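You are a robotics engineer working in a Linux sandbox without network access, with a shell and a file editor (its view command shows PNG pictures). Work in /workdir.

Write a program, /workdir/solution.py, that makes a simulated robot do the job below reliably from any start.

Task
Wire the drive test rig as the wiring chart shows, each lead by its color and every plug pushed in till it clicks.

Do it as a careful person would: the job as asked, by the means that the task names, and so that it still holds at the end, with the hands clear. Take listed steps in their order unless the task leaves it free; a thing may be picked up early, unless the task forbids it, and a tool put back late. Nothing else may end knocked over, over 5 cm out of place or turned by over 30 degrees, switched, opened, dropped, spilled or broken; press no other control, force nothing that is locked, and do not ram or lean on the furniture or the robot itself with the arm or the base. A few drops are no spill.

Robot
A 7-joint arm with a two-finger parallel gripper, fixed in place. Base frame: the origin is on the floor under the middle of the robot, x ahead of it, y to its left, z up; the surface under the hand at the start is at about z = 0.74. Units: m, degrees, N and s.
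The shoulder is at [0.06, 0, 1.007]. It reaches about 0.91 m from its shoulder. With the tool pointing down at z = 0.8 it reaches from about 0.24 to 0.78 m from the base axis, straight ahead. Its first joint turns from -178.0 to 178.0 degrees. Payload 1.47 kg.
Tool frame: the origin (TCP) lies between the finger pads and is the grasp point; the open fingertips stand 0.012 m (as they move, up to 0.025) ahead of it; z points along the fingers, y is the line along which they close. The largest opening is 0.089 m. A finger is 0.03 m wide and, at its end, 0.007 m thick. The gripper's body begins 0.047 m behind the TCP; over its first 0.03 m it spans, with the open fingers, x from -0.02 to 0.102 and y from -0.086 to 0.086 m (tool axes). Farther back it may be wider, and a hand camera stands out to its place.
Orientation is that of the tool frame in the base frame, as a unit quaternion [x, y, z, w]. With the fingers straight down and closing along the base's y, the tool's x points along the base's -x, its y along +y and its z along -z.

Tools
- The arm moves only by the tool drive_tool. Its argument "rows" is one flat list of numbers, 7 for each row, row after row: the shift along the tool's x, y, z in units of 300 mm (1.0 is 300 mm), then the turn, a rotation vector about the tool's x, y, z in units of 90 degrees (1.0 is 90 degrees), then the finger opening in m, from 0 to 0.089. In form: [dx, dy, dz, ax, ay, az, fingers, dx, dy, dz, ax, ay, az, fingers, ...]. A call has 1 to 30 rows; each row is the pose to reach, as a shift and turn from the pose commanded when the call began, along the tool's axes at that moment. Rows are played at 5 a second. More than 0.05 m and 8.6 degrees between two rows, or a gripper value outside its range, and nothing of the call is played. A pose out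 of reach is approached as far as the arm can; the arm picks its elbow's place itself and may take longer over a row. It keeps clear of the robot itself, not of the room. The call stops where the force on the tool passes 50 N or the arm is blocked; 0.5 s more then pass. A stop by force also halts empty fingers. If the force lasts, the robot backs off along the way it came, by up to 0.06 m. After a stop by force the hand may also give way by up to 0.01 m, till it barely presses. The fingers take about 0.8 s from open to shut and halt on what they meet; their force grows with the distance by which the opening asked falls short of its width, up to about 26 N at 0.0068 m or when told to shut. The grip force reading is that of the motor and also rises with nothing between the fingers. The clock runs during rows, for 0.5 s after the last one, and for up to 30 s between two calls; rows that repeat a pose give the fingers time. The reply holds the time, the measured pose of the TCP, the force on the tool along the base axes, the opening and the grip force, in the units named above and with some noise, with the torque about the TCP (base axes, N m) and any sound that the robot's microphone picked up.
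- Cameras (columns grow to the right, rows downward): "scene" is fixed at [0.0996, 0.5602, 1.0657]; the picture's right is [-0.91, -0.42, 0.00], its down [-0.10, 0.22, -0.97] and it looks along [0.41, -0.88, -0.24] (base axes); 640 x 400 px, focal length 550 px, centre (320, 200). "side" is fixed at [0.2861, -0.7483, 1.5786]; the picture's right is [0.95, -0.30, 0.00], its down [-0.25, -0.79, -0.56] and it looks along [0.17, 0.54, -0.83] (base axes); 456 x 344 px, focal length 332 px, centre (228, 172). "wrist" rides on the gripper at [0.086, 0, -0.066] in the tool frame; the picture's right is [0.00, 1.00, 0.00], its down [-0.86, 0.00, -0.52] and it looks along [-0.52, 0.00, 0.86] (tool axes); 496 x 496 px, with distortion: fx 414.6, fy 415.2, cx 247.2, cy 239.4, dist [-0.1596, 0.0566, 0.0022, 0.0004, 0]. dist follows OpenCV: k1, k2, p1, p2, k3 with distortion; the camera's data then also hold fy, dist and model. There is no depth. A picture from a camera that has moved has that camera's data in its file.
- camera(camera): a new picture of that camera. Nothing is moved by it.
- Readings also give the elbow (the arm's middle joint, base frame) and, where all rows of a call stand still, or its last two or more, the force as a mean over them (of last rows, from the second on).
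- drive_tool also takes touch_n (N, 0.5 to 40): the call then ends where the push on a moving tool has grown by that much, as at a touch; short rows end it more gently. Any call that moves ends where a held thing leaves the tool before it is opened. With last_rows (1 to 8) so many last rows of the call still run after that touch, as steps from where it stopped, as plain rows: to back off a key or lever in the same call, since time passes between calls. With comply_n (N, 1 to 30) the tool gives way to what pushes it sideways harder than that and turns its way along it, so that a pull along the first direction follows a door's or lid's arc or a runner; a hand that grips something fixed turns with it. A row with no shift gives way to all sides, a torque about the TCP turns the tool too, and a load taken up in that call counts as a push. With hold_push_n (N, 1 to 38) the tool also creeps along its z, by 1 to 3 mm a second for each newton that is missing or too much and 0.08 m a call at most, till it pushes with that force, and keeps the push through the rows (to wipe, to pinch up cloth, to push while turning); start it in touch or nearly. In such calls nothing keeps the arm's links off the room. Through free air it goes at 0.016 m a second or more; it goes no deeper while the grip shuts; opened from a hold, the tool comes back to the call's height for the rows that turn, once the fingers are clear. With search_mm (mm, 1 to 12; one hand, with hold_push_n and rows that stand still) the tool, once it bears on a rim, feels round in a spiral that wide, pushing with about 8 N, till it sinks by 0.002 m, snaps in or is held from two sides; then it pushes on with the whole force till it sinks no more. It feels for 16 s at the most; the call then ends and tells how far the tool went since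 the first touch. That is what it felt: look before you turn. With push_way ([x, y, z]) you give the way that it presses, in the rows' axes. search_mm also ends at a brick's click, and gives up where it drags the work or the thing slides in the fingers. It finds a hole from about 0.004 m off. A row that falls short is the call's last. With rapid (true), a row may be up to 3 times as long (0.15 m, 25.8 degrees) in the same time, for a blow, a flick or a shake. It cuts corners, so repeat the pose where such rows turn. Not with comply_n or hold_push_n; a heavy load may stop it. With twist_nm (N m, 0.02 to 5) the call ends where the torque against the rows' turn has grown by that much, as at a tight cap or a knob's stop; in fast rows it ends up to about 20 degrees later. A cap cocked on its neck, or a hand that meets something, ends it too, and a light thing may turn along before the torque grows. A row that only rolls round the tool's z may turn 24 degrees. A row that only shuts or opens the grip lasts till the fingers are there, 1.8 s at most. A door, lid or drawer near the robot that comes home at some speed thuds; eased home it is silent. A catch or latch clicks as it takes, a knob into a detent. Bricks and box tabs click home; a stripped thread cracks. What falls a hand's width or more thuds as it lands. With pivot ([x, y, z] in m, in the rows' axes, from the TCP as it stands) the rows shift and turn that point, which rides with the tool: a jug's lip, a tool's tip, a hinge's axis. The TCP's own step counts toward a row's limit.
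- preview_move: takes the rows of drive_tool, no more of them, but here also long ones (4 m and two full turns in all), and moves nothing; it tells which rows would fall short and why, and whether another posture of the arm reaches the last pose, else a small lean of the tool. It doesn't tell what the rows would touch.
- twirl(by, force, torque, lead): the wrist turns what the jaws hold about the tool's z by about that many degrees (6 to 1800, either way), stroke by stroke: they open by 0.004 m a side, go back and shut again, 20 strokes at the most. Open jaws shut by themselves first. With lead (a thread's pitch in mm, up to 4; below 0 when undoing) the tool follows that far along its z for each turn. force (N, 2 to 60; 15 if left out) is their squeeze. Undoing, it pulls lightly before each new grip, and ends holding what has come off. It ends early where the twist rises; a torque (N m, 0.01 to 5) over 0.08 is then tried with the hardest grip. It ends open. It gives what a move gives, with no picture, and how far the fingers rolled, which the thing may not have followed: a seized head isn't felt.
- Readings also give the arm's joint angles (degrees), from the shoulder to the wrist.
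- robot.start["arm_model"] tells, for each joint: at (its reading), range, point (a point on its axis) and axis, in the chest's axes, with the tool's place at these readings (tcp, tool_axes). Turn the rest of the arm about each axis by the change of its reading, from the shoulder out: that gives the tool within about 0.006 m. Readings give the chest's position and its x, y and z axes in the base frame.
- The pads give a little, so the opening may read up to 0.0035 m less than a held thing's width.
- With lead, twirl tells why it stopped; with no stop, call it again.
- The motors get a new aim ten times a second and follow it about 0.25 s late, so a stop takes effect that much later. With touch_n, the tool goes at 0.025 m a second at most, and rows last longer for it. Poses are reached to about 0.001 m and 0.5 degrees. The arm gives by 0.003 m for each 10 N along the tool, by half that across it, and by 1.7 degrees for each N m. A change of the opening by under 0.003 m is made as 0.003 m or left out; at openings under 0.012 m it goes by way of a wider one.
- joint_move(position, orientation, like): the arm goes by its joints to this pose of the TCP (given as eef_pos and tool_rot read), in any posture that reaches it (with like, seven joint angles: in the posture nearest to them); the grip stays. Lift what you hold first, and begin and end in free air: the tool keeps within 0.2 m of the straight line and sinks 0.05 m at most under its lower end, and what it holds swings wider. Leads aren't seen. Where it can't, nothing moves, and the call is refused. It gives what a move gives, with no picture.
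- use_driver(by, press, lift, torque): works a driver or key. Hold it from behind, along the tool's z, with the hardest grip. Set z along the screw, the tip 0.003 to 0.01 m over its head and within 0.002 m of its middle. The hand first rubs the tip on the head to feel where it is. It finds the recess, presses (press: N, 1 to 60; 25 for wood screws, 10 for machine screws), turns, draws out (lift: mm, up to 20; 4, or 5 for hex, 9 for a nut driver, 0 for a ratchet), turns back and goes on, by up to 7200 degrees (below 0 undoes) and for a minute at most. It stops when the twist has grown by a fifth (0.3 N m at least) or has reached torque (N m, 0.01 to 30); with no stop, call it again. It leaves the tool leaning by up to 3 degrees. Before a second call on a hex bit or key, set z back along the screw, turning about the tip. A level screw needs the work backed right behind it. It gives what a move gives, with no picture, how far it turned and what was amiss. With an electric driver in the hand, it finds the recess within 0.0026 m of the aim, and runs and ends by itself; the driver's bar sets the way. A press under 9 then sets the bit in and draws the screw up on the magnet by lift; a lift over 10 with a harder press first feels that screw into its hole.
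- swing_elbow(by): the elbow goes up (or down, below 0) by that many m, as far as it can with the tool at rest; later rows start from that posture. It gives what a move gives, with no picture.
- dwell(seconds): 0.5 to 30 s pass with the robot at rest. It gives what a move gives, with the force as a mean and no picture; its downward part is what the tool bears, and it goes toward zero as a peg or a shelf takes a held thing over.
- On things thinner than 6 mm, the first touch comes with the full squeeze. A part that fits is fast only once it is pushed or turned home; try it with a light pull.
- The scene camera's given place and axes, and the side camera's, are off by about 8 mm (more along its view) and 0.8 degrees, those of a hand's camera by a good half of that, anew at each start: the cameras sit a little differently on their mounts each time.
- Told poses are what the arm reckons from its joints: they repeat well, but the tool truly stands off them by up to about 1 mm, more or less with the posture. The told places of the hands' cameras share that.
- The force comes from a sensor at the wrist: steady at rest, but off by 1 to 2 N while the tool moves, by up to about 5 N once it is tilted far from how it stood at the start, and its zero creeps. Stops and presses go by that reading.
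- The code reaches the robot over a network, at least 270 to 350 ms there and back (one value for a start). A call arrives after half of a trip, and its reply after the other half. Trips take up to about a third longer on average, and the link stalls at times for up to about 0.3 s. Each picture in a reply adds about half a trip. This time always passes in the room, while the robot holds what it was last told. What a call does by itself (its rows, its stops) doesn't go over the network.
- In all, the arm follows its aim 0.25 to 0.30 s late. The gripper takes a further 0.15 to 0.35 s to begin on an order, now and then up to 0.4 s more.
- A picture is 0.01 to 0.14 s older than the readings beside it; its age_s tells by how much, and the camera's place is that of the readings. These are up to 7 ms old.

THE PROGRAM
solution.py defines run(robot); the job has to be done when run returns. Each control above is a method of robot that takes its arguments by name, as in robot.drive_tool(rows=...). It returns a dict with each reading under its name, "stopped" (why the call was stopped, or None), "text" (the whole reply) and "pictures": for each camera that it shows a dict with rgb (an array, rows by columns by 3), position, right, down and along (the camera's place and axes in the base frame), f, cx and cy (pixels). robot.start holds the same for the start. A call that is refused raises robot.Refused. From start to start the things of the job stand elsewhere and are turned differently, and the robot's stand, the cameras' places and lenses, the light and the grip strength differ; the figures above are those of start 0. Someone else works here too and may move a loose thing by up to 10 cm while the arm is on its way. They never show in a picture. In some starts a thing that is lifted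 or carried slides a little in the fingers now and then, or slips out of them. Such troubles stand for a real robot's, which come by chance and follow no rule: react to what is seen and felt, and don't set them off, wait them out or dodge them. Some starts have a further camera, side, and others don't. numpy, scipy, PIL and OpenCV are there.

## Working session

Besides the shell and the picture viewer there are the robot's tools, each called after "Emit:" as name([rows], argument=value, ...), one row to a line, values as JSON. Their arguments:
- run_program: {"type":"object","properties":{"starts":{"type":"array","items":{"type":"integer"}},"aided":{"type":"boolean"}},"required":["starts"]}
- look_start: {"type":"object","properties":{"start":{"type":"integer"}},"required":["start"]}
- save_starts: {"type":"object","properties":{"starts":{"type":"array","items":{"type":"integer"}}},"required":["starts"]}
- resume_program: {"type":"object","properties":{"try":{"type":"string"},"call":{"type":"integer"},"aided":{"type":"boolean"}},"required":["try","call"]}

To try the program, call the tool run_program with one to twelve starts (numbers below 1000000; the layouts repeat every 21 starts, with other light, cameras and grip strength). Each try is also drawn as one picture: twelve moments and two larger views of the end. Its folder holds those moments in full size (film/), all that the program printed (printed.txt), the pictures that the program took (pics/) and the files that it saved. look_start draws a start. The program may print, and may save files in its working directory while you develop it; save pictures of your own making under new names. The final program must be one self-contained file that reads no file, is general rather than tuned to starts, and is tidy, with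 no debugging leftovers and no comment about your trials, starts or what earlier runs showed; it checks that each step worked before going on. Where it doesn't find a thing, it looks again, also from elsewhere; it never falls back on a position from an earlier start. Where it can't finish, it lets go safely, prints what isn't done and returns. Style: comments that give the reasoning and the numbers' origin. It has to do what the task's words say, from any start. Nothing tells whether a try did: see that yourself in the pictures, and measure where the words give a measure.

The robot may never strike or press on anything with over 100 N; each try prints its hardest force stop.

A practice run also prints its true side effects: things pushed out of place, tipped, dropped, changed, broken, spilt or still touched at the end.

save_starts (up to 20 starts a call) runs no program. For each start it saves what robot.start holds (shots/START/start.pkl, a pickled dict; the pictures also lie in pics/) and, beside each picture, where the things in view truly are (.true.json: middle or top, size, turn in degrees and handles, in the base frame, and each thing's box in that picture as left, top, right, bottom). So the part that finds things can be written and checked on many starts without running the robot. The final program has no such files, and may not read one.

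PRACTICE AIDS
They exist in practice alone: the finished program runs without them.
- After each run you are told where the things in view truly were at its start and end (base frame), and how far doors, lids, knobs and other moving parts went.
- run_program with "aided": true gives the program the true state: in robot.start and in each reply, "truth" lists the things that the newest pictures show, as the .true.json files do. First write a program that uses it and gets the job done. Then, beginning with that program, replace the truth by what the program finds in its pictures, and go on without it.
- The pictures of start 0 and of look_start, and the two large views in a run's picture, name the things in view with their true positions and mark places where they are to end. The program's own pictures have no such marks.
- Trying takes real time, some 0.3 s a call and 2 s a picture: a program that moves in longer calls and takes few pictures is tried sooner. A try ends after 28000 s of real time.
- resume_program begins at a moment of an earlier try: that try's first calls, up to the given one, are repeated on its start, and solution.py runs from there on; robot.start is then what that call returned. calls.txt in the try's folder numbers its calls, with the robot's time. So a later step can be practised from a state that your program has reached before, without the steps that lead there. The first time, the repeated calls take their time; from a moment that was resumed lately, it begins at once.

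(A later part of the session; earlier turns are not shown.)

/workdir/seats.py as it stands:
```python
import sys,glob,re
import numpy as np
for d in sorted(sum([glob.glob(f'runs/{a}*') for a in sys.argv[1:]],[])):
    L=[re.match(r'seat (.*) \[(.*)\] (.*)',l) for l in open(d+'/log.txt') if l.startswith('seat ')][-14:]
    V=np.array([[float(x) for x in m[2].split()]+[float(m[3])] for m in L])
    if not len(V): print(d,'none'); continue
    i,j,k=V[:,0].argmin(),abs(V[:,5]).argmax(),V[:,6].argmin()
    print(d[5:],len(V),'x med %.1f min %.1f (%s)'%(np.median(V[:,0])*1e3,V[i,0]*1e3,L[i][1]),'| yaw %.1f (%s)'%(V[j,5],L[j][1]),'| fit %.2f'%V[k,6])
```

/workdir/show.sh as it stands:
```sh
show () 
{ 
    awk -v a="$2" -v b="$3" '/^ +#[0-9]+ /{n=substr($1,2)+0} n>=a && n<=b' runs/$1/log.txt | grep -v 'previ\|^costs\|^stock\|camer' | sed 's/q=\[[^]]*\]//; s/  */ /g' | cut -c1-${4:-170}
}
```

Emit:
run_program(starts=[126,127,129,130,131,132,134,136,138,142,144,145])

```text
start 126: the program ran to its end; ended at 1425 s after 721 calls; force stops 0; side effects: none; picture: runs/038_start126/film.png
truly, at the start (base frame, m): red lead middle [0.282, 0.014, 0.743]; red plug middle [0.377, 0.033, 0.747], turned -93.0 degrees; red plug middle [0.375, -0.015, 0.746], turned -93.0 degrees; black lead middle [0.397, 0.023, 0.743]; black plug middle [0.496, 0.001, 0.746], turned -117.0 degrees; black plug middle [0.475, -0.042, 0.746], turned -117.0 degrees; orange lead middle [0.349, -0.193, 0.743]; orange plug middle [0.449, -0.114, 0.746], turned -65.0 degrees; orange plug middle [0.475, -0.157, 0.746], turned -64.0 degrees; white lead middle [0.363, -0.204, 0.745]; white plug middle [0.458, -0.21, 0.747], turned -110.0 degrees; white plug middle [0.444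, -0.257, 0.746], turned -109.0 degrees; blue lead middle [0.338, -0.394, 0.743]; blue plug middle [0.435, -0.326, 0.746], turned -67.0 degrees; blue plug middle [0.454, -0.37, 0.746], turned -67.0 degrees; yellow lead middle [0.399, -0.478, 0.743]
truly, at the end (base frame, m): red lead middle [0.455, 0.067, 0.767]; red plug middle [0.546, 0.103, 0.783], turned -90.0 degrees; red plug middle [0.546, 0.031, 0.782], turned -90.0 degrees; black lead middle [0.452, -0.059, 0.762]; black plug middle [0.547, -0.009, 0.782], turned -90.0 degrees; black plug middle [0.547, -0.108, 0.782], turned -90.0 degrees; orange lead middle [0.444, -0.195, 0.764]; orange plug middle [0.547, -0.049, 0.782], turned -89.0 degrees; orange plug middle [0.547, -0.311, 0.782], turned -90.0 degrees; white lead middle [0.461, -0.194, 0.766]; white plug middle [0.546, -0.188, 0.782], turned -90.0 degrees; white plug middle [0.547, -0.249, 0.782], turned -90.0 degrees; blue lead middle [0.446, -0.25, 0.764]; blue plug middle [0.549, -0.148, 0.782], turned -90.0 degrees; blue plug middle [0.549, -0.351, 0.782], turned -90.0 degrees; yellow lead middle [0.457, -0.447, 0.763]
All plugs are home.
wall 1849 cpu 287 calls 721

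start 127: the program ran to its end; ended at 1091 s after 581 calls; force stops 0; side effects: none; picture: runs/038_start127/film.png
truly, at the start (base frame, m): red lead middle [0.514, 0.431, 0.743]; red plug middle [0.61, 0.421, 0.746], turned -110.0 degrees; red plug middle [0.594, 0.376, 0.746], turned -110.0 degrees; black lead middle [0.471, 0.341, 0.743]; black plug middle [0.571, 0.326, 0.746], turned -112.0 degrees; black plug middle [0.553, 0.282, 0.746], turned -112.0 degrees; orange lead middle [0.421, 0.173, 0.742]; orange plug middle [0.543, 0.216, 0.746], turned -81.0 degrees; orange plug middle [0.55, 0.168, 0.746], turned -81.0 degrees; white lead middle [0.456, 0.072, 0.743]; white plug middle [0.552, 0.08, 0.746], turned -99.0 degrees; white plug middle [0.544, 0.033, 0.746], turned -99.0 degrees; blue lead middle [0.469, -0.058, 0.743]; blue plug middle [0.581, -0.021, 0.746], turned -83.0 degrees; blue plug middle [0.586, -0.069, 0.746], turned -83.0 degrees; yellow lead middle [0.491, -0.15, 0.743]
truly, at the end (base frame, m): red lead middle [0.555, 0.367, 0.765]; red plug middle [0.646, 0.403, 0.782], turned -90.0 degrees; red plug middle [0.646, 0.331, 0.782], turned -90.0 degrees; black lead middle [0.552, 0.241, 0.765]; black plug middle [0.647, 0.291, 0.782], turned -90.0 degrees; black plug middle [0.647, 0.192, 0.782], turned -90.0 degrees; orange lead middle [0.541, 0.12, 0.761]; orange plug middle [0.647, 0.251, 0.782], turned -90.0 degrees; orange plug middle [0.647, -0.011, 0.782], turned -90.0 degrees; white lead middle [0.556, 0.082, 0.763]; white plug middle [0.646, 0.112, 0.782], turned -90.0 degrees; white plug middle [0.646, 0.051, 0.782], turned -90.0 degrees; blue lead middle [0.545, 0.051, 0.762]; blue plug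 middle [0.648, 0.152, 0.782], turned -90.0 degrees; blue plug middle [0.648, -0.05, 0.782], turned -90.0 degrees; yellow lead middle [0.557, -0.144, 0.764]
All plugs are home.
wall 1446 cpu 195 calls 581

start 129: the program ran to its end; ended at 1273 s after 639 calls; force stops 0; side effects: none; picture: runs/038_start129/film.png
truly, at the start (base frame, m): red lead middle [0.395, 0.52, 0.743]; red plug middle [0.483, 0.559, 0.746], turned -81.0 degrees; red plug middle [0.491, 0.512, 0.746], turned -81.0 degrees; black lead middle [0.347, 0.387, 0.743]; black plug middle [0.445, 0.411, 0.746], turned -90.0 degrees; black plug middle [0.445, 0.363, 0.746], turned -90.0 degrees; orange lead middle [0.385, 0.344, 0.749]; orange plug middle [0.507, 0.355, 0.747], turned -91.0 degrees; orange plug middle [0.506, 0.307, 0.746], turned -92.0 degrees; white lead middle [0.413, 0.22, 0.743]; white plug middle [0.507, 0.199, 0.746], turned -117.0 degrees; white plug middle [0.485, 0.156, 0.746], turned -117.0 degrees; blue lead middle [0.374, 0.061, 0.743]; blue plug middle [0.492, 0.071, 0.746], turned -97.0 degrees; blue plug middle [0.486, 0.023, 0.746], turned -97.0 degrees; yellow lead middle [0.327, -0.01, 0.743]
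truly, at the end (base frame, m): red lead middle [0.455, 0.467, 0.766]; red plug middle [0.546, 0.503, 0.782], turned -90.0 degrees; red plug middle [0.546, 0.431, 0.782], turned -90.0 degrees; black lead middle [0.452, 0.341, 0.763]; black plug middle [0.547, 0.391, 0.782], turned -90.0 degrees; black plug middle [0.547, 0.292, 0.782], turned -90.0 degrees; orange lead middle [0.441, 0.225, 0.767]; orange plug middle [0.547, 0.351, 0.782], turned -89.0 degrees; orange plug middle [0.546, 0.089, 0.783], turned -90.0 degrees; white lead middle [0.455, 0.182, 0.766]; white plug middle [0.546, 0.212, 0.783], turned -90.0 degrees; white plug middle [0.546, 0.151, 0.782], turned -90.0 degrees; blue lead middle [0.446, 0.151, 0.762]; blue plug middle [0.548, 0.252, 0.782], turned -90.0 degrees; blue plug middle [0.548, 0.049, 0.782], turned -90.0 degrees; yellow lead middle [0.457, -0.042, 0.764]
All plugs are home.
wall 1641 cpu 216 calls 639

start 130: the program ran to its end; ended at 1129 s after 583 calls; force stops 0; side effects: none; picture: runs/038_start130/film.png
truly, at the start (base frame, m): red lead middle [0.699, 0.015, 0.743]; red plug middle [0.766, -0.054, 0.746], turned -150.0 degrees; red plug middle [0.725, -0.078, 0.746], turned -150.0 degrees; black lead middle [0.603, -0.047, 0.743]; black plug middle [0.654, -0.134, 0.746], turned -163.0 degrees; black plug middle [0.609, -0.148, 0.746], turned -163.0 degrees; orange lead middle [0.481, -0.167, 0.742]; orange plug middle [0.594, -0.228, 0.746], turned -129.0 degrees; orange plug middle [0.564, -0.265, 0.746], turned -129.0 degrees; white lead middle [0.425, -0.237, 0.743]; white plug middle [0.501, -0.296, 0.746], turned -142.0 degrees; white plug middle [0.464, -0.326, 0.746], turned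 -142.0 degrees; blue lead middle [0.361, -0.277, 0.743]; blue plug middle [0.42, -0.379, 0.746], turned -162.0 degrees; blue plug middle [0.375, -0.394, 0.746], turned -162.0 degrees; yellow lead middle [0.317, -0.423, 0.743]
truly, at the end (base frame, m): red lead middle [0.687, -0.098, 0.765]; red plug middle [0.777, -0.137, 0.782], turned -135.0 degrees; red plug middle [0.727, -0.188, 0.782], turned -135.0 degrees; black lead middle [0.596, -0.184, 0.765]; black plug middle [0.698, -0.216, 0.782], turned -135.0 degrees; black plug middle [0.628, -0.286, 0.782], turned -135.0 degrees; orange lead middle [0.502, -0.262, 0.761]; orange plug middle [0.67, -0.245, 0.782], turned -135.0 degrees; orange plug middle [0.485, -0.43, 0.782], turned -135.0 degrees; white lead middle [0.486, -0.3, 0.763]; white plug middle [0.572, -0.342, 0.782], turned -135.0 degrees; white plug middle [0.528, -0.386, 0.782], turned -135.0 degrees; blue lead middle [0.457, -0.314, 0.764]; blue plug middle [0.601, -0.316, 0.782], turned -135.0 degrees; blue plug middle [0.457, -0.459, 0.782], turned -135.0 degrees; yellow lead middle [0.327, -0.461, 0.764]
All plugs are home.
wall 1494 cpu 205 calls 583

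start 131: the program ran to its end; ended at 1124 s after 583 calls; force stops 0; side effects: none; picture: runs/038_start131/film.png
truly, at the start (base frame, m): red lead middle [0.405, 0.546, 0.743]; red plug middle [0.501, 0.558, 0.746], turned -97.0 degrees; red plug middle [0.495, 0.511, 0.746], turned -97.0 degrees; black lead middle [0.461, 0.475, 0.743]; black plug middle [0.559, 0.508, 0.746], turned -100.0 degrees; black plug middle [0.551, 0.46, 0.746], turned -100.0 degrees; orange lead middle [0.433, 0.364, 0.742]; orange plug middle [0.556, 0.406, 0.746], turned -77.0 degrees; orange plug middle [0.56, 0.358, 0.746], turned -81.0 degrees; white lead middle [0.46, 0.296, 0.743]; white plug middle [0.551, 0.303, 0.746], turned -104.0 degrees; white plug middle [0.552, 0.254, 0.746], turned -103.0 degrees; blue lead middle [0.402, 0.126, 0.743]; blue plug middle [0.519, 0.141, 0.746], turned -94.0 degrees; blue plug middle [0.516, 0.094, 0.746], turned -94.0 degrees; yellow lead middle [0.425, 0.031, 0.743]
truly, at the end (base frame, m): red lead middle [0.505, 0.517, 0.766]; red plug middle [0.596, 0.553, 0.782], turned -90.0 degrees; red plug middle [0.596, 0.481, 0.782], turned -90.0 degrees; black lead middle [0.507, 0.374, 0.766]; black plug middle [0.597, 0.441, 0.782], turned -90.0 degrees; black plug middle [0.597, 0.342, 0.782], turned -90.0 degrees; orange lead middle [0.49, 0.27, 0.761]; orange plug middle [0.597, 0.401, 0.782], turned -90.0 degrees; orange plug middle [0.597, 0.139, 0.782], turned -90.0 degrees; white lead middle [0.506, 0.232, 0.763]; white plug middle [0.596, 0.262, 0.782], turned -90.0 degrees; white plug middle [0.596, 0.201, 0.782], turned -90.0 degrees; blue lead middle [0.495, 0.201, 0.763]; blue plug middle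 [0.598, 0.302, 0.782], turned -90.0 degrees; blue plug middle [0.598, 0.099, 0.782], turned -90.0 degrees; yellow lead middle [0.507, 0.007, 0.765]
All plugs are home.
wall 1457 cpu 199 calls 583

start 132: the program ran to its end; ended at 1380 s after 678 calls; force stops 0; side effects: none; picture: runs/038_start132/film.png
truly, at the start (base frame, m): red lead middle [0.541, -0.021, 0.743]; red plug middle [0.637, -0.026, 0.746], turned -108.0 degrees; red plug middle [0.623, -0.072, 0.746], turned -108.0 degrees; black lead middle [0.441, -0.104, 0.743]; black plug middle [0.536, -0.141, 0.746], turned -125.0 degrees; black plug middle [0.508, -0.181, 0.746], turned -125.0 degrees; orange lead middle [0.369, -0.19, 0.743]; orange plug middle [0.488, -0.242, 0.747], turned -123.0 degrees; orange plug middle [0.46, -0.28, 0.746], turned -124.0 degrees; white lead middle [0.486, -0.24, 0.743]; white plug middle [0.58, -0.261, 0.746], turned -117.0 degrees; white plug middle [0.558, -0.304, 0.746], turned -117.0 degrees; blue lead middle [0.347, -0.274, 0.743]; blue plug middle [0.446, -0.338, 0.746], turned -135.0 degrees; blue plug middle [0.412, -0.372, 0.746], turned -135.0 degrees; yellow lead middle [0.246, -0.411, 0.743]
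truly, at the end (base frame, m): red lead middle [0.688, -0.098, 0.765]; red plug middle [0.777, -0.137, 0.782], turned -135.0 degrees; red plug middle [0.727, -0.188, 0.782], turned -135.0 degrees; black lead middle [0.596, -0.185, 0.763]; black plug middle [0.698, -0.216, 0.782], turned -135.0 degrees; black plug middle [0.628, -0.286, 0.782], turned -135.0 degrees; orange lead middle [0.502, -0.263, 0.762]; orange plug middle [0.67, -0.245, 0.782], turned -135.0 degrees; orange plug middle [0.485, -0.43, 0.782], turned -135.0 degrees; white lead middle [0.487, -0.299, 0.763]; white plug middle [0.572, -0.342, 0.782], turned -135.0 degrees; white plug middle [0.528, -0.385, 0.782], turned -136.0 degrees; blue lead middle [0.457, -0.315, 0.763]; blue plug middle [0.601, -0.316, 0.782], turned -135.0 degrees; blue plug middle [0.458, -0.459, 0.782], turned -135.0 degrees; yellow lead middle [0.327, -0.46, 0.764]
All plugs are home.
wall 1724 cpu 261 calls 678

start 134: the program ran to its end; ended at 1475 s after 719 calls; force stops 0; side effects: none; picture: runs/038_start134/film.png
truly, at the start (base frame, m): red lead middle [0.38, 0.349, 0.743]; red plug middle [0.472, 0.378, 0.746], turned -87.0 degrees; red plug middle [0.475, 0.33, 0.746], turned -87.0 degrees; black lead middle [0.455, 0.449, 0.743]; black plug middle [0.557, 0.441, 0.746], turned -108.0 degrees; black plug middle [0.541, 0.395, 0.746], turned -108.0 degrees; orange lead middle [0.382, 0.274, 0.742]; orange plug middle [0.509, 0.293, 0.746], turned -92.0 degrees; orange plug middle [0.508, 0.245, 0.746], turned -92.0 degrees; white lead middle [0.466, 0.203, 0.743]; white plug middle [0.562, 0.201, 0.746], turned -105.0 degrees; white plug middle [0.549, 0.155, 0.746],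 turned -105.0 degrees; blue lead middle [0.415, 0.011, 0.745]; blue plug middle [0.5, 0.091, 0.746], turned -61.0 degrees; blue plug middle [0.523, 0.049, 0.746], turned -61.0 degrees; yellow lead middle [0.349, -0.023, 0.743]
truly, at the end (base frame, m): red lead middle [0.505, 0.467, 0.766]; red plug middle [0.596, 0.503, 0.782], turned -90.0 degrees; red plug middle [0.596, 0.431, 0.782], turned -90.0 degrees; black lead middle [0.502, 0.341, 0.765]; black plug middle [0.597, 0.391, 0.782], turned -90.0 degrees; black plug middle [0.597, 0.292, 0.782], turned -90.0 degrees; orange lead middle [0.491, 0.22, 0.76]; orange plug middle [0.597, 0.351, 0.782], turned -90.0 degrees; orange plug middle [0.597, 0.089, 0.782], turned -90.0 degrees; white lead middle [0.506, 0.182, 0.763]; white plug middle [0.596, 0.212, 0.782], turned -90.0 degrees; white plug middle [0.596, 0.151, 0.782], turned -90.0 degrees; blue lead middle [0.495, 0.146, 0.764]; blue plug middle [0.598, 0.252, 0.782], turned -90.0 degrees; blue plug middle [0.598, 0.049, 0.782], turned -90.0 degrees; yellow lead middle [0.509, -0.057, 0.764]
Setback: the plug did not go in.
All plugs are home.
wall 1827 cpu 253 calls 719

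start 136: the program ran to its end; ended at 1140 s after 583 calls; force stops 0; side effects: none; picture: runs/038_start136/film.png
truly, at the start (base frame, m): red lead middle [0.442, 0.422, 0.743]; red plug middle [0.538, 0.432, 0.746], turned -99.0 degrees; red plug middle [0.53, 0.384, 0.746], turned -99.0 degrees; black lead middle [0.483, 0.276, 0.743]; black plug middle [0.572, 0.325, 0.746], turned -75.0 degrees; black plug middle [0.584, 0.279, 0.746], turned -75.0 degrees; orange lead middle [0.49, 0.173, 0.742]; orange plug middle [0.619, 0.178, 0.746], turned -98.0 degrees; orange plug middle [0.612, 0.131, 0.746], turned -98.0 degrees; white lead middle [0.482, 0.063, 0.743]; white plug middle [0.574, 0.09, 0.746], turned -88.0 degrees; white plug middle [0.576, 0.042, 0.746], turned -88.0 degrees; blue lead middle [0.424, -0.031, 0.743]; blue plug middle [0.537, 0.003, 0.746], turned -85.0 degrees; blue plug middle [0.542, -0.045, 0.746], turned -85.0 degrees; yellow lead middle [0.457, -0.111, 0.743]
truly, at the end (base frame, m): red lead middle [0.555, 0.367, 0.765]; red plug middle [0.646, 0.403, 0.782], turned -90.0 degrees; red plug middle [0.646, 0.331, 0.782], turned -90.0 degrees; black lead middle [0.552, 0.241, 0.765]; black plug middle [0.647, 0.291, 0.782], turned -90.0 degrees; black plug middle [0.647, 0.192, 0.782], turned -90.0 degrees; orange lead middle [0.541, 0.122, 0.76]; orange plug middle [0.647, 0.251, 0.782], turned -89.0 degrees; orange plug middle [0.647, -0.011, 0.782], turned -90.0 degrees; white lead middle [0.555, 0.081, 0.766]; white plug middle [0.646, 0.112, 0.782], turned -90.0 degrees; white plug middle [0.646, 0.051, 0.782], turned -90.0 degrees; blue lead middle [0.545, 0.051, 0.765]; blue plug middle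 [0.648, 0.152, 0.782], turned -90.0 degrees; blue plug middle [0.648, -0.051, 0.782], turned -90.0 degrees; yellow lead middle [0.557, -0.143, 0.764]
All plugs are home.
wall 1492 cpu 196 calls 583

start 138: the program ran to its end; ended at 1159 s after 604 calls; force stops 0; side effects: none; picture: runs/038_start138/film.png
truly, at the start (base frame, m): red lead middle [0.376, 0.339, 0.743]; red plug middle [0.443, 0.412, 0.746], turned -55.0 degrees; red plug middle [0.466, 0.369, 0.746], turned -55.0 degrees; black lead middle [0.349, 0.362, 0.745]; black plug middle [0.442, 0.307, 0.747], turned -131.0 degrees; black plug middle [0.384, 0.269, 0.748], turned -140.0 degrees; orange lead middle [0.382, 0.26, 0.743]; orange plug middle [0.509, 0.236, 0.746], turned -112.0 degrees; orange plug middle [0.49, 0.191, 0.746], turned -115.0 degrees; white lead middle [0.347, 0.042, 0.744]; white plug middle [0.431, 0.092, 0.746], turned -71.0 degrees; white plug middle [0.439, 0.049, 0.746], turned -71.0 degrees; blue lead middle [0.37, -0.02, 0.744]; blue plug middle [0.483, -0.009, 0.746], turned -101.0 degrees; blue plug middle [0.487, -0.058, 0.746], turned -95.0 degrees; yellow lead middle [0.344, -0.154, 0.744]
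truly, at the end (base frame, m): red lead middle [0.455, 0.367, 0.765]; red plug middle [0.546, 0.403, 0.782], turned -90.0 degrees; red plug middle [0.546, 0.331, 0.782], turned -90.0 degrees; black lead middle [0.452, 0.241, 0.765]; black plug middle [0.547, 0.291, 0.782], turned -90.0 degrees; black plug middle [0.546, 0.192, 0.783], turned -90.0 degrees; orange lead middle [0.441, 0.122, 0.763]; orange plug middle [0.547, 0.251, 0.782], turned -90.0 degrees; orange plug middle [0.547, -0.011, 0.782], turned -90.0 degrees; white lead middle [0.455, 0.082, 0.765]; white plug middle [0.546, 0.112, 0.782], turned -90.0 degrees; white plug middle [0.546, 0.051, 0.782], turned -91.0 degrees; blue lead middle [0.445, 0.05, 0.762]; blue plug middle [0.548, 0.152, 0.782], turned -90.0 degrees; blue plug middle [0.548, -0.051, 0.782], turned -90.0 degrees; yellow lead middle [0.457, -0.144, 0.764]
Setback: something lay in the fingers' way.
All plugs are home.
wall 1544 cpu 209 calls 604

start 142: the program ran to its end; ended at 1328 s after 654 calls; force stops 0; side effects: none; picture: runs/038_start142/film.png
truly, at the start (base frame, m): red lead middle [0.329, 0.564, 0.743]; red plug middle [0.426, 0.564, 0.746], turned -105.0 degrees; red plug middle [0.414, 0.518, 0.746], turned -105.0 degrees; black lead middle [0.398, 0.486, 0.743]; black plug middle [0.498, 0.459, 0.746], turned -124.0 degrees; black plug middle [0.471, 0.419, 0.746], turned -124.0 degrees; orange lead middle [0.311, 0.329, 0.742]; orange plug middle [0.439, 0.334, 0.746], turned -98.0 degrees; orange plug middle [0.432, 0.287, 0.746], turned -98.0 degrees; white lead middle [0.418, 0.218, 0.743]; white plug middle [0.508, 0.252, 0.746], turned -83.0 degrees; white plug middle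 [0.513, 0.205, 0.746], turned -83.0 degrees; blue lead middle [0.309, 0.183, 0.743]; blue plug middle [0.42, 0.222, 0.747], turned -82.0 degrees; blue plug middle [0.426, 0.174, 0.746], turned -83.0 degrees; yellow lead middle [0.397, 0.086, 0.743]
truly, at the end (base frame, m): red lead middle [0.455, 0.517, 0.766]; red plug middle [0.546, 0.553, 0.782], turned -90.0 degrees; red plug middle [0.546, 0.481, 0.782], turned -90.0 degrees; black lead middle [0.452, 0.386, 0.765]; black plug middle [0.547, 0.441, 0.782], turned -90.0 degrees; black plug middle [0.547, 0.342, 0.782], turned -90.0 degrees; orange lead middle [0.44, 0.27, 0.761]; orange plug middle [0.547, 0.401, 0.782], turned -90.0 degrees; orange plug middle [0.547, 0.139, 0.782], turned -90.0 degrees; white lead middle [0.456, 0.231, 0.764]; white plug middle [0.546, 0.262, 0.782], turned -90.0 degrees; white plug middle [0.546, 0.201, 0.782], turned -90.0 degrees; blue lead middle [0.446, 0.201, 0.763]; blue plug middle [0.548, 0.302, 0.782], turned -90.0 degrees; blue plug middle [0.548, 0.099, 0.782], turned -90.0 degrees; yellow lead middle [0.457, 0.006, 0.764]
Setback: the plug did not go in.
All plugs are home.
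wall 1655 cpu 219 calls 654

start 144: the program ran to its end; ended at 1278 s after 638 calls; force stops 0; side effects: none; picture: runs/038_start144/film.png
truly, at the start (base frame, m): red lead middle [0.333, 0.276, 0.743]; red plug middle [0.429, 0.285, 0.746], turned -99.0 degrees; red plug middle [0.422, 0.237, 0.746], turned -99.0 degrees; black lead middle [0.372, 0.174, 0.743]; black plug middle [0.472, 0.189, 0.746], turned -95.0 degrees; black plug middle [0.468, 0.141, 0.746], turned -95.0 degrees; orange lead middle [0.321, 0.009, 0.742]; orange plug middle [0.429, 0.08, 0.746], turned -67.0 degrees; orange plug middle [0.447, 0.035, 0.746], turned -67.0 degrees; white lead middle [0.352, -0.068, 0.744]; white plug middle [0.439, -0.027, 0.746], turned -78.0 degrees; white plug middle [0.447, -0.07, 0.747], turned -76.0 degrees; blue lead middle [0.382, -0.118, 0.743]; blue plug middle [0.501, -0.122, 0.746], turned -101.0 degrees; blue plug middle [0.489, -0.168, 0.746], turned -105.0 degrees; yellow lead middle [0.345, -0.276, 0.743]
truly, at the end (base frame, m): red lead middle [0.455, 0.267, 0.766]; red plug middle [0.546, 0.303, 0.782], turned -90.0 degrees; red plug middle [0.546, 0.231, 0.782], turned -90.0 degrees; black lead middle [0.452, 0.141, 0.763]; black plug middle [0.546, 0.191, 0.782], turned -90.0 degrees; black plug middle [0.547, 0.092, 0.782], turned -90.0 degrees; orange lead middle [0.44, 0.02, 0.762]; orange plug middle [0.547, 0.151, 0.782], turned -90.0 degrees; orange plug middle [0.547, -0.111, 0.782], turned -90.0 degrees; white lead middle [0.474, 0.012, 0.764]; white plug middle [0.546, 0.013, 0.782], turned -93.0 degrees; white plug middle [0.546, -0.049, 0.782], turned -92.0 degrees; blue lead middle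 [0.448, -0.047, 0.762]; blue plug middle [0.548, 0.052, 0.782], turned -90.0 degrees; blue plug middle [0.549, -0.151, 0.782], turned -90.0 degrees; yellow lead middle [0.457, -0.244, 0.764]
Setback: something lay in the fingers' way.
All plugs are home.
wall 1631 cpu 241 calls 638

start 145: the program ran to its end; ended at 1250 s after 609 calls; force stops 0; side effects: none; picture: runs/038_start145/film.png
truly, at the start (base frame, m): red lead middle [0.367, 0.482, 0.743]; red plug middle [0.457, 0.515, 0.746], turned -85.0 degrees; red plug middle [0.462, 0.468, 0.746], turned -85.0 degrees; black lead middle [0.362, 0.335, 0.743]; black plug middle [0.444, 0.394, 0.746], turned -68.0 degrees; black plug middle [0.462, 0.35, 0.746], turned -68.0 degrees; orange lead middle [0.418, 0.245, 0.744]; orange plug middle [0.537, 0.293, 0.746], turned -77.0 degrees; orange plug middle [0.547, 0.247, 0.746], turned -78.0 degrees; white lead middle [0.459, 0.148, 0.75]; white plug middle [0.548, 0.176, 0.746], turned -86.0 degrees; white plug middle [0.552, 0.128, 0.746], turned -86.0 degrees; blue lead middle [0.375, 0.162, 0.743]; blue plug middle [0.48, 0.113, 0.746], turned -126.0 degrees; blue plug middle [0.456, 0.072, 0.746], turned -126.0 degrees; yellow lead middle [0.39, -0.023, 0.743]
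truly, at the end (base frame, m): red lead middle [0.505, 0.467, 0.766]; red plug middle [0.596, 0.503, 0.782], turned -90.0 degrees; red plug middle [0.596, 0.431, 0.782], turned -90.0 degrees; black lead middle [0.502, 0.342, 0.762]; black plug middle [0.597, 0.391, 0.782], turned -90.0 degrees; black plug middle [0.597, 0.292, 0.782], turned -90.0 degrees; orange lead middle [0.49, 0.219, 0.761]; orange plug middle [0.597, 0.351, 0.782], turned -90.0 degrees; orange plug middle [0.597, 0.089, 0.782], turned -90.0 degrees; white lead middle [0.523, 0.146, 0.77]; white plug middle [0.596, 0.211, 0.782], turned -87.0 degrees; white plug middle [0.596, 0.151, 0.782], turned -91.0 degrees; blue lead middle [0.496, 0.151, 0.761]; blue plug middle [0.598, 0.252, 0.782], turned -90.0 degrees; blue plug middle [0.598, 0.049, 0.782], turned -90.0 degrees; yellow lead middle [0.507, -0.043, 0.763]
All plugs are home.
wall 1607 cpu 218 calls 609
```

```bash
cd /workdir && python seats.py 038 2>&1 | cut -c1-200 | tail -14; for s in 126 134 138 142 144 145 132 129; do echo "== $s"; grep -v "SLID" runs/038_start$s/loud.txt | cut -c1-130 | head -24; done
```

```text
038_start126 14 x med 0.2 min -0.2 (MOTOR DRIVER A) | yaw 4.7 (MOTOR DRIVER A) | fit 0.41
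038_start127 14 x med 0.1 min -1.0 (GYRO OUT) | yaw -1.4 (BATTERY OUT) | fit 0.41
038_start129 14 x med 0.2 min -0.2 (MOTOR DRIVER PWR) | yaw -2.7 (MOTOR A IN) | fit 0.40
038_start130 14 x med 0.1 min -0.6 (MOTOR DRIVER B) | yaw -2.0 (BATTERY OUT) | fit 0.40
038_start131 14 x med 0.4 min -0.3 (POWER HUB IN) | yaw -1.3 (MOTOR A IN) | fit 0.40
038_start132 14 x med 0.2 min -0.3 (MOTOR DRIVER A) | yaw 1.2 (MOTOR DRIVER DATA) | fit 0.41
038_start134 14 x med 0.1 min -0.2 (POWER HUB IN) | yaw -2.8 (MOTOR B IN) | fit 0.38
038_start136 14 x med 0.5 min -0.3 (MOTOR A IN) | yaw -1.3 (MOTOR DRIVER PWR) | fit 0.41
038_start138 14 x med 0.2 min -0.3 (POWER HUB IN) | yaw 1.8 (POWER HUB IN) | fit 0.38
038_start142 14 x med 0.1 min -0.1 (POWER HUB IN) | yaw 1.8 (CONTROLLER DATA) | fit 0.38
038_start144 14 x med 0.1 min -0.7 (POWER HUB 1) | yaw -3.2 (CONTROLLER SENS) | fit 0.37
038_start145 14 x med 0.2 min -0.2 (GYRO OUT) | yaw 2.1 (CONTROLLER SENS) | fit 0.43
== 126
#87 TUG red<[-166.2 -126.1    6.5] y-80.0 p-0.0 r0.0>0.86 <[-176.4  -75.2   28.9] y-81.0 p-12.0 r-0.0> 1.887 [0. 0. 0.] [-45. -15.
#220 TUG orange<[ -46.2 -243.7    6.5] y60.0 p0.0 r0.0>0.96 <[-142.1 -378.5   26.3] y36.0 p0.0 r0.0> 2.221 [0. 0. 0.] [-70. -45.  
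#317 TUG orange<[ -84.  -308.8    6.5] y50.0 p0.0 r0.0>0.84 <[-159.4 -400.7   26.3] y40.0 p0.0 r0.0> 2.440 [0. 0. 0.] [-70. -60.  
#454 TUG blue<[ -91.5 -382.3    6.5] y40.0 p0.0 r0.0>0.84 <[-138.2 -418.2   26.3] y37.0 p0.0 r0.0> 1.359 [0. 0. 0.] [-45.  45.   0
#627 TUG green<[-140.1 -557.2    6.5] y20.0 p0.0 r0.0>0.72 <[-182.1 -577.1   26.3] y44.0 p0.0 r0.0> 1.469 [0. 0. 0.] [-45. -45.   
#632 TAUT [-0.011  -0.0122  0.0003] [ 2.2  0.3 -0.4]
#648 TUG green<[-145.5 -547.6    6.5] y60.0 p0.0 r0.0>0.67 <[-170.5 -600.9   26.3] y69.0 p0.0 r0.0> 1.568 [0. 0. 0.] [-45.  60.   
== 134
#295 BLOCKED CONTROLLER PWR 0 [ 2.41  0.02 -2.24] 0.017
#300 FELT CONTROLLER PWR 4 [5.46 0.14 5.36] <[ -15.6 -211.3   77.4] y0.4 p7.1 r0.7>
#305 BLOCKED CONTROLLER PWR 4 [ 2.56 -0.16  6.38] 0.017
#310 FELT CONTROLLER PWR 7 [8.86 2.18 9.47] <[ -14.5 -208.2   81.3] y0.1 p-0.9 r-1.1>
#315 BLOCKED CONTROLLER PWR 7 [ 3.98  1.57 10.65] 0.017
#316 TROUBLE the plug did not go in
#332 FLIP [black<[ -59.7 -217.     6.5] y-10.0 p0.0 r0.0>0.87]
#371 TUG black<[-54.  -79.3   6.5] y40.0 p0.0 r0.0>0.82 <[ -82.  -100.1   26.3] y32.0 p0.0 r0.0> 0.914 [0. 0. 0.] [-45. -30.   0.]
#479 DRAW blue 2.341 [0. 0. 0.]
#558 DRAW yellow 2.673 [0. 0. 0.]
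#624 TUG green<[ -21.6 -504.7    6.5] y10.0 p0.0 r0.0>0.77 <[-160.5 -551.4   28.9] y31.5 p-12.0 r0.0> 2.953 [0. 0. 0.] [-45. -60. 
#631 HOOKED <[-217.1 -616.8   78.7] y31.7 p-12.4 r-0.1> [ 1.4  0.2 -0.5]
#648 TUG green<[ -61.2 -528.7    6.5] y40.0 p0.0 r0.0>0.74 <[-157.8 -583.5   28.9] y26.5 p-12.0 r0.0> 2.920 [0. 0. 0.] [-70. -15. 
== 138
#80 FLIP [blue<[ -22.8 -425.8    6.5] y-30.0 p0.0 r0.0>0.92]
#116 FLIP [blue<[ -24.3 -425.8    6.5] y-30.0 p0.0 r0.0>0.92]
#388 TROUBLE something lay in the fingers' way
== 142
#149 BLOCKED CONTROLLER DATA 0 [-2.98 -0.07  0.47] 0.017
#154 FELT CONTROLLER DATA 4 [-5.03 -0.63  0.68] <[ -35.8 -251.7   69.5] y0.1 p-11.7 r0.1>
#159 BLOCKED CONTROLLER DATA 4 [-10.46  -0.5    0.87] 0.017
#164 FELT CONTROLLER DATA 7 [-4.11 -0.57  0.65] <[ -36.7 -252.1   69.3] y0.4 p-14.8 r0.7>
#169 BLOCKED CONTROLLER DATA 7 [-9.34 -0.83  0.9 ] 0.017
#170 TROUBLE the plug did not go in
#385 DRAW orange 8.172 [0. 0. 0.]
== 144
#192 FLIP [blue<[ -59.4 -425.8    6.5] y-10.0 p0.0 r0.0>0.94]
#234 TUG white<[ -63.9 -383.8    6.5] y-30.0 p-0.0 r0.0>0.92 <[-108.8 -357.7   28.9] y-32.0 p-12.0 r0.0> 2.240 [ 25.44 -15.9    0.
#237 TROUBLE something lay in the fingers' way
#480 TUG orange<[-108.9 -249.7    6.5] y10.0 p0.0 r0.0>0.77 <[-163.8 -267.6   26.3] y2.0 p0.0 r0.0> 1.728 [0. 0. 0.] [-45.  30.   
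#517 DRAW orange 7.566 [0. 0. 0.]
#594 DRAW green 34.930 [-20.01 -22.35   0.  ]
== 145
#340 TUG orange<[ -54.6 -252.4    6.5] y40.0 p0.0 r0.0>0.89 <[-184.3 -382.2   28.9] y42.0 p-12.0 r0.0> 2.588 [0. 0. 0.] [-70. -60.
#565 DRAW green 29.876 [-14.61 -26.2    0.  ]
== 132
#83 TRANSFER red<[-168.    20.     6.5] y90.0 p0.0 r0.0>0.91 <[-93.    0.    6.5] y38.3 p0.0 r0.0>
#302 TUG orange<[-135.6 -326.2    6.5] y10.0 p0.0 r0.0>0.67 <[-204.2 -343.8   26.3] y17.0 p0.0 r0.0> 1.655 [0. 0. 0.] [-45. -15.  
#359 TUG orange<[-126.9 -302.8    6.5] y20.0 p0.0 r0.0>0.80 <[-188.9 -336.4   26.3] y39.0 p0.0 r0.0> 1.626 [0. 0. 0.] [-45.  60.  
#458 TUG blue<[ -92.1 -364.6    6.5] y40.0 p0.0 r0.0>0.76 <[-129.1 -393.5   26.3] y36.0 p0.0 r0.0> 1.527 [0. 0. 0.] [-45. -45.   0
#487 DRAW blue 2.359 [0. 0. 0.]
== 129
#70 BLOCKED CONTROLLER SENS 0 [-2.13 -0.02  0.23] 0.017
#75 FELT CONTROLLER SENS 4 [ 0.05 -0.24  2.38] <[ -22.3 -291.4   68. ] y0.5 p7.0 r0.1>
#83 BLOCKED CONTROLLER SENS 4 [-2.77 -0.09  2.09] 0.017
#88 FELT CONTROLLER SENS 7 [ 1.49 -0.11  0.17] <[ -24.  -291.2   65.7] y0.4 p-2.1 r-0.1>
#144 FLIP [orange<[ -52.5 -197.5    6.5] y-0.0 p0.0 r0.0>0.93]
#338 TUG black<[ -50.7 -176.5    6.5] y-20.0 p-0.0 r0.0>0.92 <[-116.  -148.7   26.3] y-24.0 p0.0 r0.0> 1.129 [0. 0. 0.] [-45. -60.
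#596 DRAW green 12.116 [0. 0. 0.]
```

```bash
cd /workdir && . ./show.sh && show 038_start134 272 296 170 | grep -v "^ #.*drive.*gap=0.02[0-9]* $" | cut -c1-170; echo ======; show 038_start142 127 150 170 | grep -v "^ #.*drive" ; echo =====; show 038_start129 48 92 170 | grep -v "^ #.*drive"
```

```text
 #275 drive t=551.9 p=[0.5347, 0.3975, 0.7679] F=[-0.52, -0.11, 0.07] gap=0.0172 
 #276 drive t=553.5 p=[0.5347, 0.3975, 0.7678] F=[-0.51, -0.13, 0.07] gap=0.0168 
 #277 drive t=554.6 p=[0.5347, 0.3975, 0.7678] F=[-0.52, -0.11, 0.06] gap=0.0168 
 #278 drive t=562.9 p=[0.5537, 0.2928, 0.8047] F=[-0.6, -0.2, -0.1] gap=0.0168 
 #279 drive t=564.2 p=[0.5539, 0.2926, 0.8049] F=[-0.43, -0.05, -0.08] gap=0.0168 
held black<[ -45.1 -210.7 39. ] y-0.2 p4.7 r0.3>0.00 0.4742942 [ 0.0032 -0.0005 -0.0043 0. -4.9159 -0. ] <[ -55.5 -210.3 64.9] y-0.2 p0.1 r0.5> <[-7.2 -0. 21.6] y-0.0 p0.
SLID black [ 0.0025 -0. -0.0043 0. -7.7017 -0. ]
 #281 drive t=567.6 p=[0.5752, 0.2922, 0.8098] F=[-0.56, 0.07, -0.34] gap=0.0168 
push -15.000 [14.93 -0.3 -0.34] [-0. -0. -0.] None
 #282 drive t=569.2 p=[0.5774, 0.2914, 0.81] F=[-0.65, 0.04, -0.16] gap=0.0168 
push -12.500 [12.73 0.5 -0.54] [ 0.09 0.03 -0.18] None
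 #283 drive t=570.9 p=[0.5799, 0.292, 0.8099] F=[-0.65, -0.05, -0.14] gap=0.0168 
push -10.000 [10.23 -0.1 -0.44] [ 0.09 0.12 -0.2 ] None
 #284 drive t=572.6 p=[0.5827, 0.292, 0.8102] F=[-0.71, -0.15, -0.28] gap=0.0168 
push -7.500 [ 7.43 -0.1 -0.74] [ 0.15 0.22 -0.06] None
 #285 drive t=574.2 p=[0.5836, 0.2919, 0.8099] F=[-2.93, 0.09, -0.01] gap=0.0168 
push -5.000 [ 6.53 -0. -0.44] [ 2.37 -0.02 -0.33] None
 #286 drive t=575.9 p=[0.5855, 0.2919, 0.8077] F=[-4.21, 0.43, -2.34] gap=0.0168 
push -2.500 [ 4.63 -0. 1.76] [ 3.65 -0.36 2. ] None
 #287 drive t=577.6 p=[0.5865, 0.2923, 0.8077] F=[-7.59, -1.05, -0.32] gap=0.0168 
push 0.000 [ 3.63 -0.4 1.76] [ 7.03 1.12 -0.02] None
 #288 drive t=579.2 p=[0.5874, 0.2921, 0.8077] F=[-11.26, -1.43, 0.65] gap=0.0168 
push 2.500 [ 2.73 -0.2 1.76] [10.7 1.5 -0.99] None
 #289 drive t=581.0 p=[0.5879, 0.2923, 0.8077] F=[-15.98, -3.22, 2.34] gap=0.0172 
push 5.000 [ 2.23 -0.4 1.76] [15.42 3.3 -2.68] None
 #290 drive t=582.7 p=[0.5889, 0.2922, 0.8074] F=[-18.61, -3.51, 2.94] gap=0.0172 
push 7.500 [ 1.23 -0.3 2.06] [18.05 3.59 -3.28] None
 #291 drive t=584.3 p=[0.5904, 0.2921, 0.8072] F=[-18.98, -3.11, 1.9] gap=0.0172 
push 10.000 [-0.27 -0.21 2.26] [18.42 3.19 -2.24] None
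 #292 drive t=586.0 p=[0.5922, 0.2922, 0.8072] F=[-19.11, -2.36, 0.89] gap=0.0172 
push 12.500 [-2.07 -0.31 2.26] [18.55 2.44 -1.23] None
 #293 drive t=587.7 p=[0.5931, 0.2921, 0.8073] F=[-23.72, -3.12, 2.32] gap=0.0168 
push 15.000 [-2.97 -0.21 2.16] [23.16 3.2 -2.66] None
 #294 drive t=589.4 p=[0.5931, 0.2922, 0.8073] F=[-29.92, -5.87, 4.57] gap=0.0168 
push 17.500 [-2.97 -0.31 2.16] [29.36 5.95 -4.91] None
 #295 drive t=591.6 p=[0.5929, 0.2918, 0.8073] F=[-4.5, 5.7, -8.1] gap=0.0168 
BLOCKED CONTROLLER PWR 0 [ 2.41 0.02 -2.24] 0.017
 #296 drive t=593.7 p=[0.5799, 0.2876, 0.8129] F=[-0.2, 0.1, -0.6] gap=0.0172 
======
held blue<[ -61.1 -251.1 42.2] y0.1 p-3.8 r-0.2>0.00 0.39615768 [ 0.002 -0.0001 -0.0003 -0. 3.7895 0. ] <[ -74.4 -250.9 68. ] y0.1 p-10.0 r-0.2> <[-6.6 0. 27.1] y0.0 p10.
push -18.000 [18.16 0.51 0.6 ] [-0. -0. -0.] None
push -15.500 [15.66 0.11 -0.4 ] [-0.0999 -0.0601 -0.01 ] None
push -13.000 [13.06 0. -0.2 ] [-0.02 0.29 0.13] None
push -10.500 [10.66 0. -0.4 ] [ 1.49 0. -0.26] None
push -8.000 [ 8.96 -0.2 -0.5 ] [ 5.22 0.57 -1.08] None
push -5.500 [ 6.76 0.1 -0.4 ] [ 4.94 0.16 -0.73] None
push -3.000 [ 6.06 -0.2 -0.4 ] [ 8.31 0.9 -2.01] None
push -0.500 [ 5.56 -0.3 -0.6 ] [12.63 2.44 -4.02] None
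push 2.000 [ 5.26 -0.3 -0.7 ] [15.49 2.34 -3.79] None
push 4.500 [ 4.26 -0.41 -0.7 ] [19.36 3.63 -5.1 ] None
push 7.000 [ 3.86 -0.41 -0.9 ] [22.11 3.42 -4.85] None
push 9.500 [ 3.46 -0.31 -0.7 ] [24.64 3.17 -4.29] None
push 12.000 [ 2.66 -0.01 -1. ] [26.99 3.13 -4.65] None
BLOCKED CONTROLLER DATA 0 [-2.98 -0.07 0.47] 0.017
=====
held white<[ -44.6 -290.6 41.6] y-0.1 p3.6 r0.1>0.00 0.44709426 [ 0.0018 0.0002 -0.0013 0. -3.5956 0. ] <[ -52.9 -290.8 63.8] y-0.1 p0.0 r0.3> <[-6.5 -0.1 20.9] y0.0 p-0.
SLID white [ 0.0011 0. -0.0013 0. -6.4036 0. ]
push -14.200 [14.68 0.23 -0.22] [-0. -0. -0.] None
push -11.700 [10.98 -0.17 -0.42] [ 0.13 -0.03 0.06] None
push -9.200 [ 8.48 -0.07 -0.42] [-0. -0.05 0.02] None
push -6.700 [ 7.18 -0.57 -0.52] [ 2.59 0.02 -1.07] None
push -4.200 [ 6.38 -0.67 -0.62] [ 5.11 1.01 -2.36] None
push -1.700 [ 5.68 -0.47 -0.62] [ 9.89 2.38 -4.8 ] None
push 0.800 [ 4.38 -0.07 -0.82] [11.47 1.94 -3.96] None
push 3.300 [ 3.98 -0.07 -0.92] [15.51 2.65 -5.4 ] None
push 5.800 [ 3.58 -0.07 -0.92] [19.52 3.32 -5.43] None
push 8.300 [ 3.28 -0.07 -0.92] [20.83 2.75 -4.62] None
push 10.800 [ 2.68 0.03 -1.12] [24.94 2.46 -6.42] None
push 13.300 [ 1.38 -0.16 -0.82] [27.27 2.87 -5.19] None
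BLOCKED CONTROLLER SENS 0 [-2.13 -0.02 0.23] 0.017
held white<[ -45.9 -290.5 41.6] y0.1 p-6.2 r0.0>0.00 0.4521525 [ 0.0009 0.0002 -0.0013 -0. 6.1134 0. ] <[ -51.8 -290.7 65.9] y0.1 p6.5 r0.2> <[-7.6 -0.1 22.2] y0.0 p-6.5 
FELT CONTROLLER SENS 4 [ 0.05 -0.24 2.38] <[ -22.3 -291.4 68. ] y0.5 p7.0 r0.1>
push -4.200 [ 4.23 0.19 -0.21] [ 7.48 -0.3 -1.87] None
push -1.700 [ 4.43 0.09 -0.21] [ 7.33 1.81 -3.59] None
push 0.800 [ 4.33 -0.11 -0.31] [11.63 2.29 -5.63] None
push 3.300 [ 4.13 -0.21 -0.41] [15.7 2.74 -5.6 ] None
push 5.800 [ 3.73 -0.21 -0.51] [18.79 3.06 -5.2 ] None
push 8.300 [ 3.53 -0.21 -0.41] [22.3 2.57 -5.22] None
push 10.800 [ 3.13 -0.31 -0.41] [24.95 2.64 -6.29] None
push 13.300 [ 2.03 -0.51 -0.21] [27.6 2.87 -5.54] None
BLOCKED CONTROLLER SENS 4 [-2.77 -0.09 2.09] 0.017
held white<[ -46.3 -291.1 41.3] y0.1 p-13.0 r-0.4>0.00 0.4806069 [ 0.0001 0.0005 -0.0008 -0. 12.9372 -0. ] <[ -51.5 -291.4 65. ] y0.1 p6.5 r-0.2> <[-7.6 -0.1 22.2] y0.0 p
SLID white [-0.0006 0. -0.0008 -0. 9.1687 -0. ]
FELT CONTROLLER SENS 7 [ 1.49 -0.11 0.17] <[ -24. -291.2 65.7] y0.4 p-2.1 r-0.1>
push -2.800 [ 2.75 0.05 -0.29] [ 7.44 0.19 -1.51] None
push -0.300 [ 2.75 0.05 -0.19] [ 7. 2.06 -3.37] None
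push 2.200 [ 2.75 -0.15 -0.29] [11.47 2.69 -5.49] None
push 4.700 [ 2.05 -0.05 0.01] [14.12 1.77 -4.97] None
push 7.200 [-1.45 -0.05 0.21] [10.01 0.31 -1.11] snap
```

```bash
cd /workdir && for r in 022 023 024 030 038; do for d in runs/${r}_start*; do [ -f $d/loud.txt ] && echo -n "${d#runs/${r}_start}:$(grep -c SLID $d/loud.txt)/$(grep -c BLOCKED $d/loud.txt) "; done; echo " <- $r"; done; grep -h SLID runs/038_start*/loud.txt | cut -c1-110 | head -40
```

```text
42:4/0 43:0/0 44:0/0 45:2/0 46:1/0 48:0/0 50:0/1 53:0/1 54:2/0 58:3/0 59:1/0 61:2/1  <- 022
43:0/0  <- 023
47:1/0 49:1/0 51:1/1 52:0/0 55:3/0 56:2/0 57:1/0 60:1/0 62:1/0 63:2/0 82:2/1 84:0/1  <- 024
105:5/1 108:0/0 110:0/0 111:1/0 113:1/0 116:4/2 117:6/0 121:1/0 122:2/0 124:2/0  <- 030
126:1/0 127:1/0 129:7/2 130:0/0 131:1/0 132:0/0 134:5/3 136:1/0 138:1/0 142:2/3 144:2/0 145:1/0  <- 038
#349 SLID orange [-0.0011  0.      0.0018 -0.      0.5048 -0.    ]
#95 SLID white [ 0.0007 -0.     -0.0005  0.     -2.7143 -0.    ]
#57 SLID white [ 0.0011  0.     -0.0013  0.     -6.4036  0.    ]
#86 SLID white [-0.0006  0.     -0.0008 -0.      9.1687 -0.    ]
#157 SLID blue [-0.0001  0.     -0.0005  0.     -3.658   0.    ]
#273 SLID orange [ 0.0007 -0.     -0.0018  0.     -4.2316 -0.    ]
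#523 SLID yellow [ 0.0007 -0.     -0.0019 -0.     -3.1834 -0.    ]
#562 SLID green [-0.0002  0.     -0.0002  0.     -4.294   0.    ]
#600 SLID green [ 0.0037 -0.      0.0023 -0.      2.2158  0.    ]
#470 SLID yellow [ 0.0013 -0.     -0.0021  0.     -3.1341  0.    ]
#206 SLID orange [ 0.0005  0.      0.0003  0.     -2.5464 -0.    ]
#280 SLID black [ 0.0025 -0.     -0.0043  0.     -7.7017 -0.    ]
#298 SLID black [-0.0034 -0.     -0.0019 -0.      2.6883  0.    ]
#308 SLID black [-0.0018  0.     -0.0006 -0.      7.0697 -0.    ]
#345 SLID black [-0.0006 -0.      0.0002 -0.      7.0515  0.    ]
#507 SLID green [-0.0008  0.      0.0018 -0.     -0.8765 -0.    ]
#129 SLID blue [-0.0029 -0.     -0.0002  0.      3.1423 -0.    ]
#152 SLID blue [-0.0008 -0.     -0.0007  0.      2.8     0.    ]
#162 SLID blue [ 0.0004  0.     -0.0005  0.      3.2427  0.    ]
#303 SLID blue [-0.0007 -0.      0.0007 -0.      2.5746 -0.    ]
#418 SLID yellow [ 0.002   0.     -0.0011  0.     -1.2479 -0.    ]
#453 SLID orange [-0.0003 -0.      0.0015  0.      4.0129 -0.    ]
```

```bash
cd /workdir && cat t_end.py | head -20; python t_end.py 038 126 134 142 144 145 129
```

```text
# usage: t_end.py run start... : last survey of each
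from lib import *
import sys
ims=[]
for s in sys.argv[2:]:
    d=glob.glob(f'runs/{sys.argv[1]}_start{s}')[0]; rig,me=calib(d); x=stocks(d)[-1]
    im=mosaic(x['pics'],rig,me,0.01)
    for p in x['plugs']:
        if not p.socket: poly(im,p.pose(box((-.013,.013),(-.0085,.0085),(0,))[[0,1,3,2,0]]),(255,0,255)); print(s,p.colour,(p.pose.at/MM).round(),round(p.pose.yaw))
    cv2.putText(im,f"{s} #{x['call']}",(3,340),0,0.6,(255,255,0),1); ims.append(im[20:360,40:900])
ims+=[0*ims[0]]*(len(ims)%2)
cv2.imwrite('v/a.png',np.vstack([np.hstack(ims[i:i+2]) for i in range(0,len(ims),2)])[...,::-1])
```

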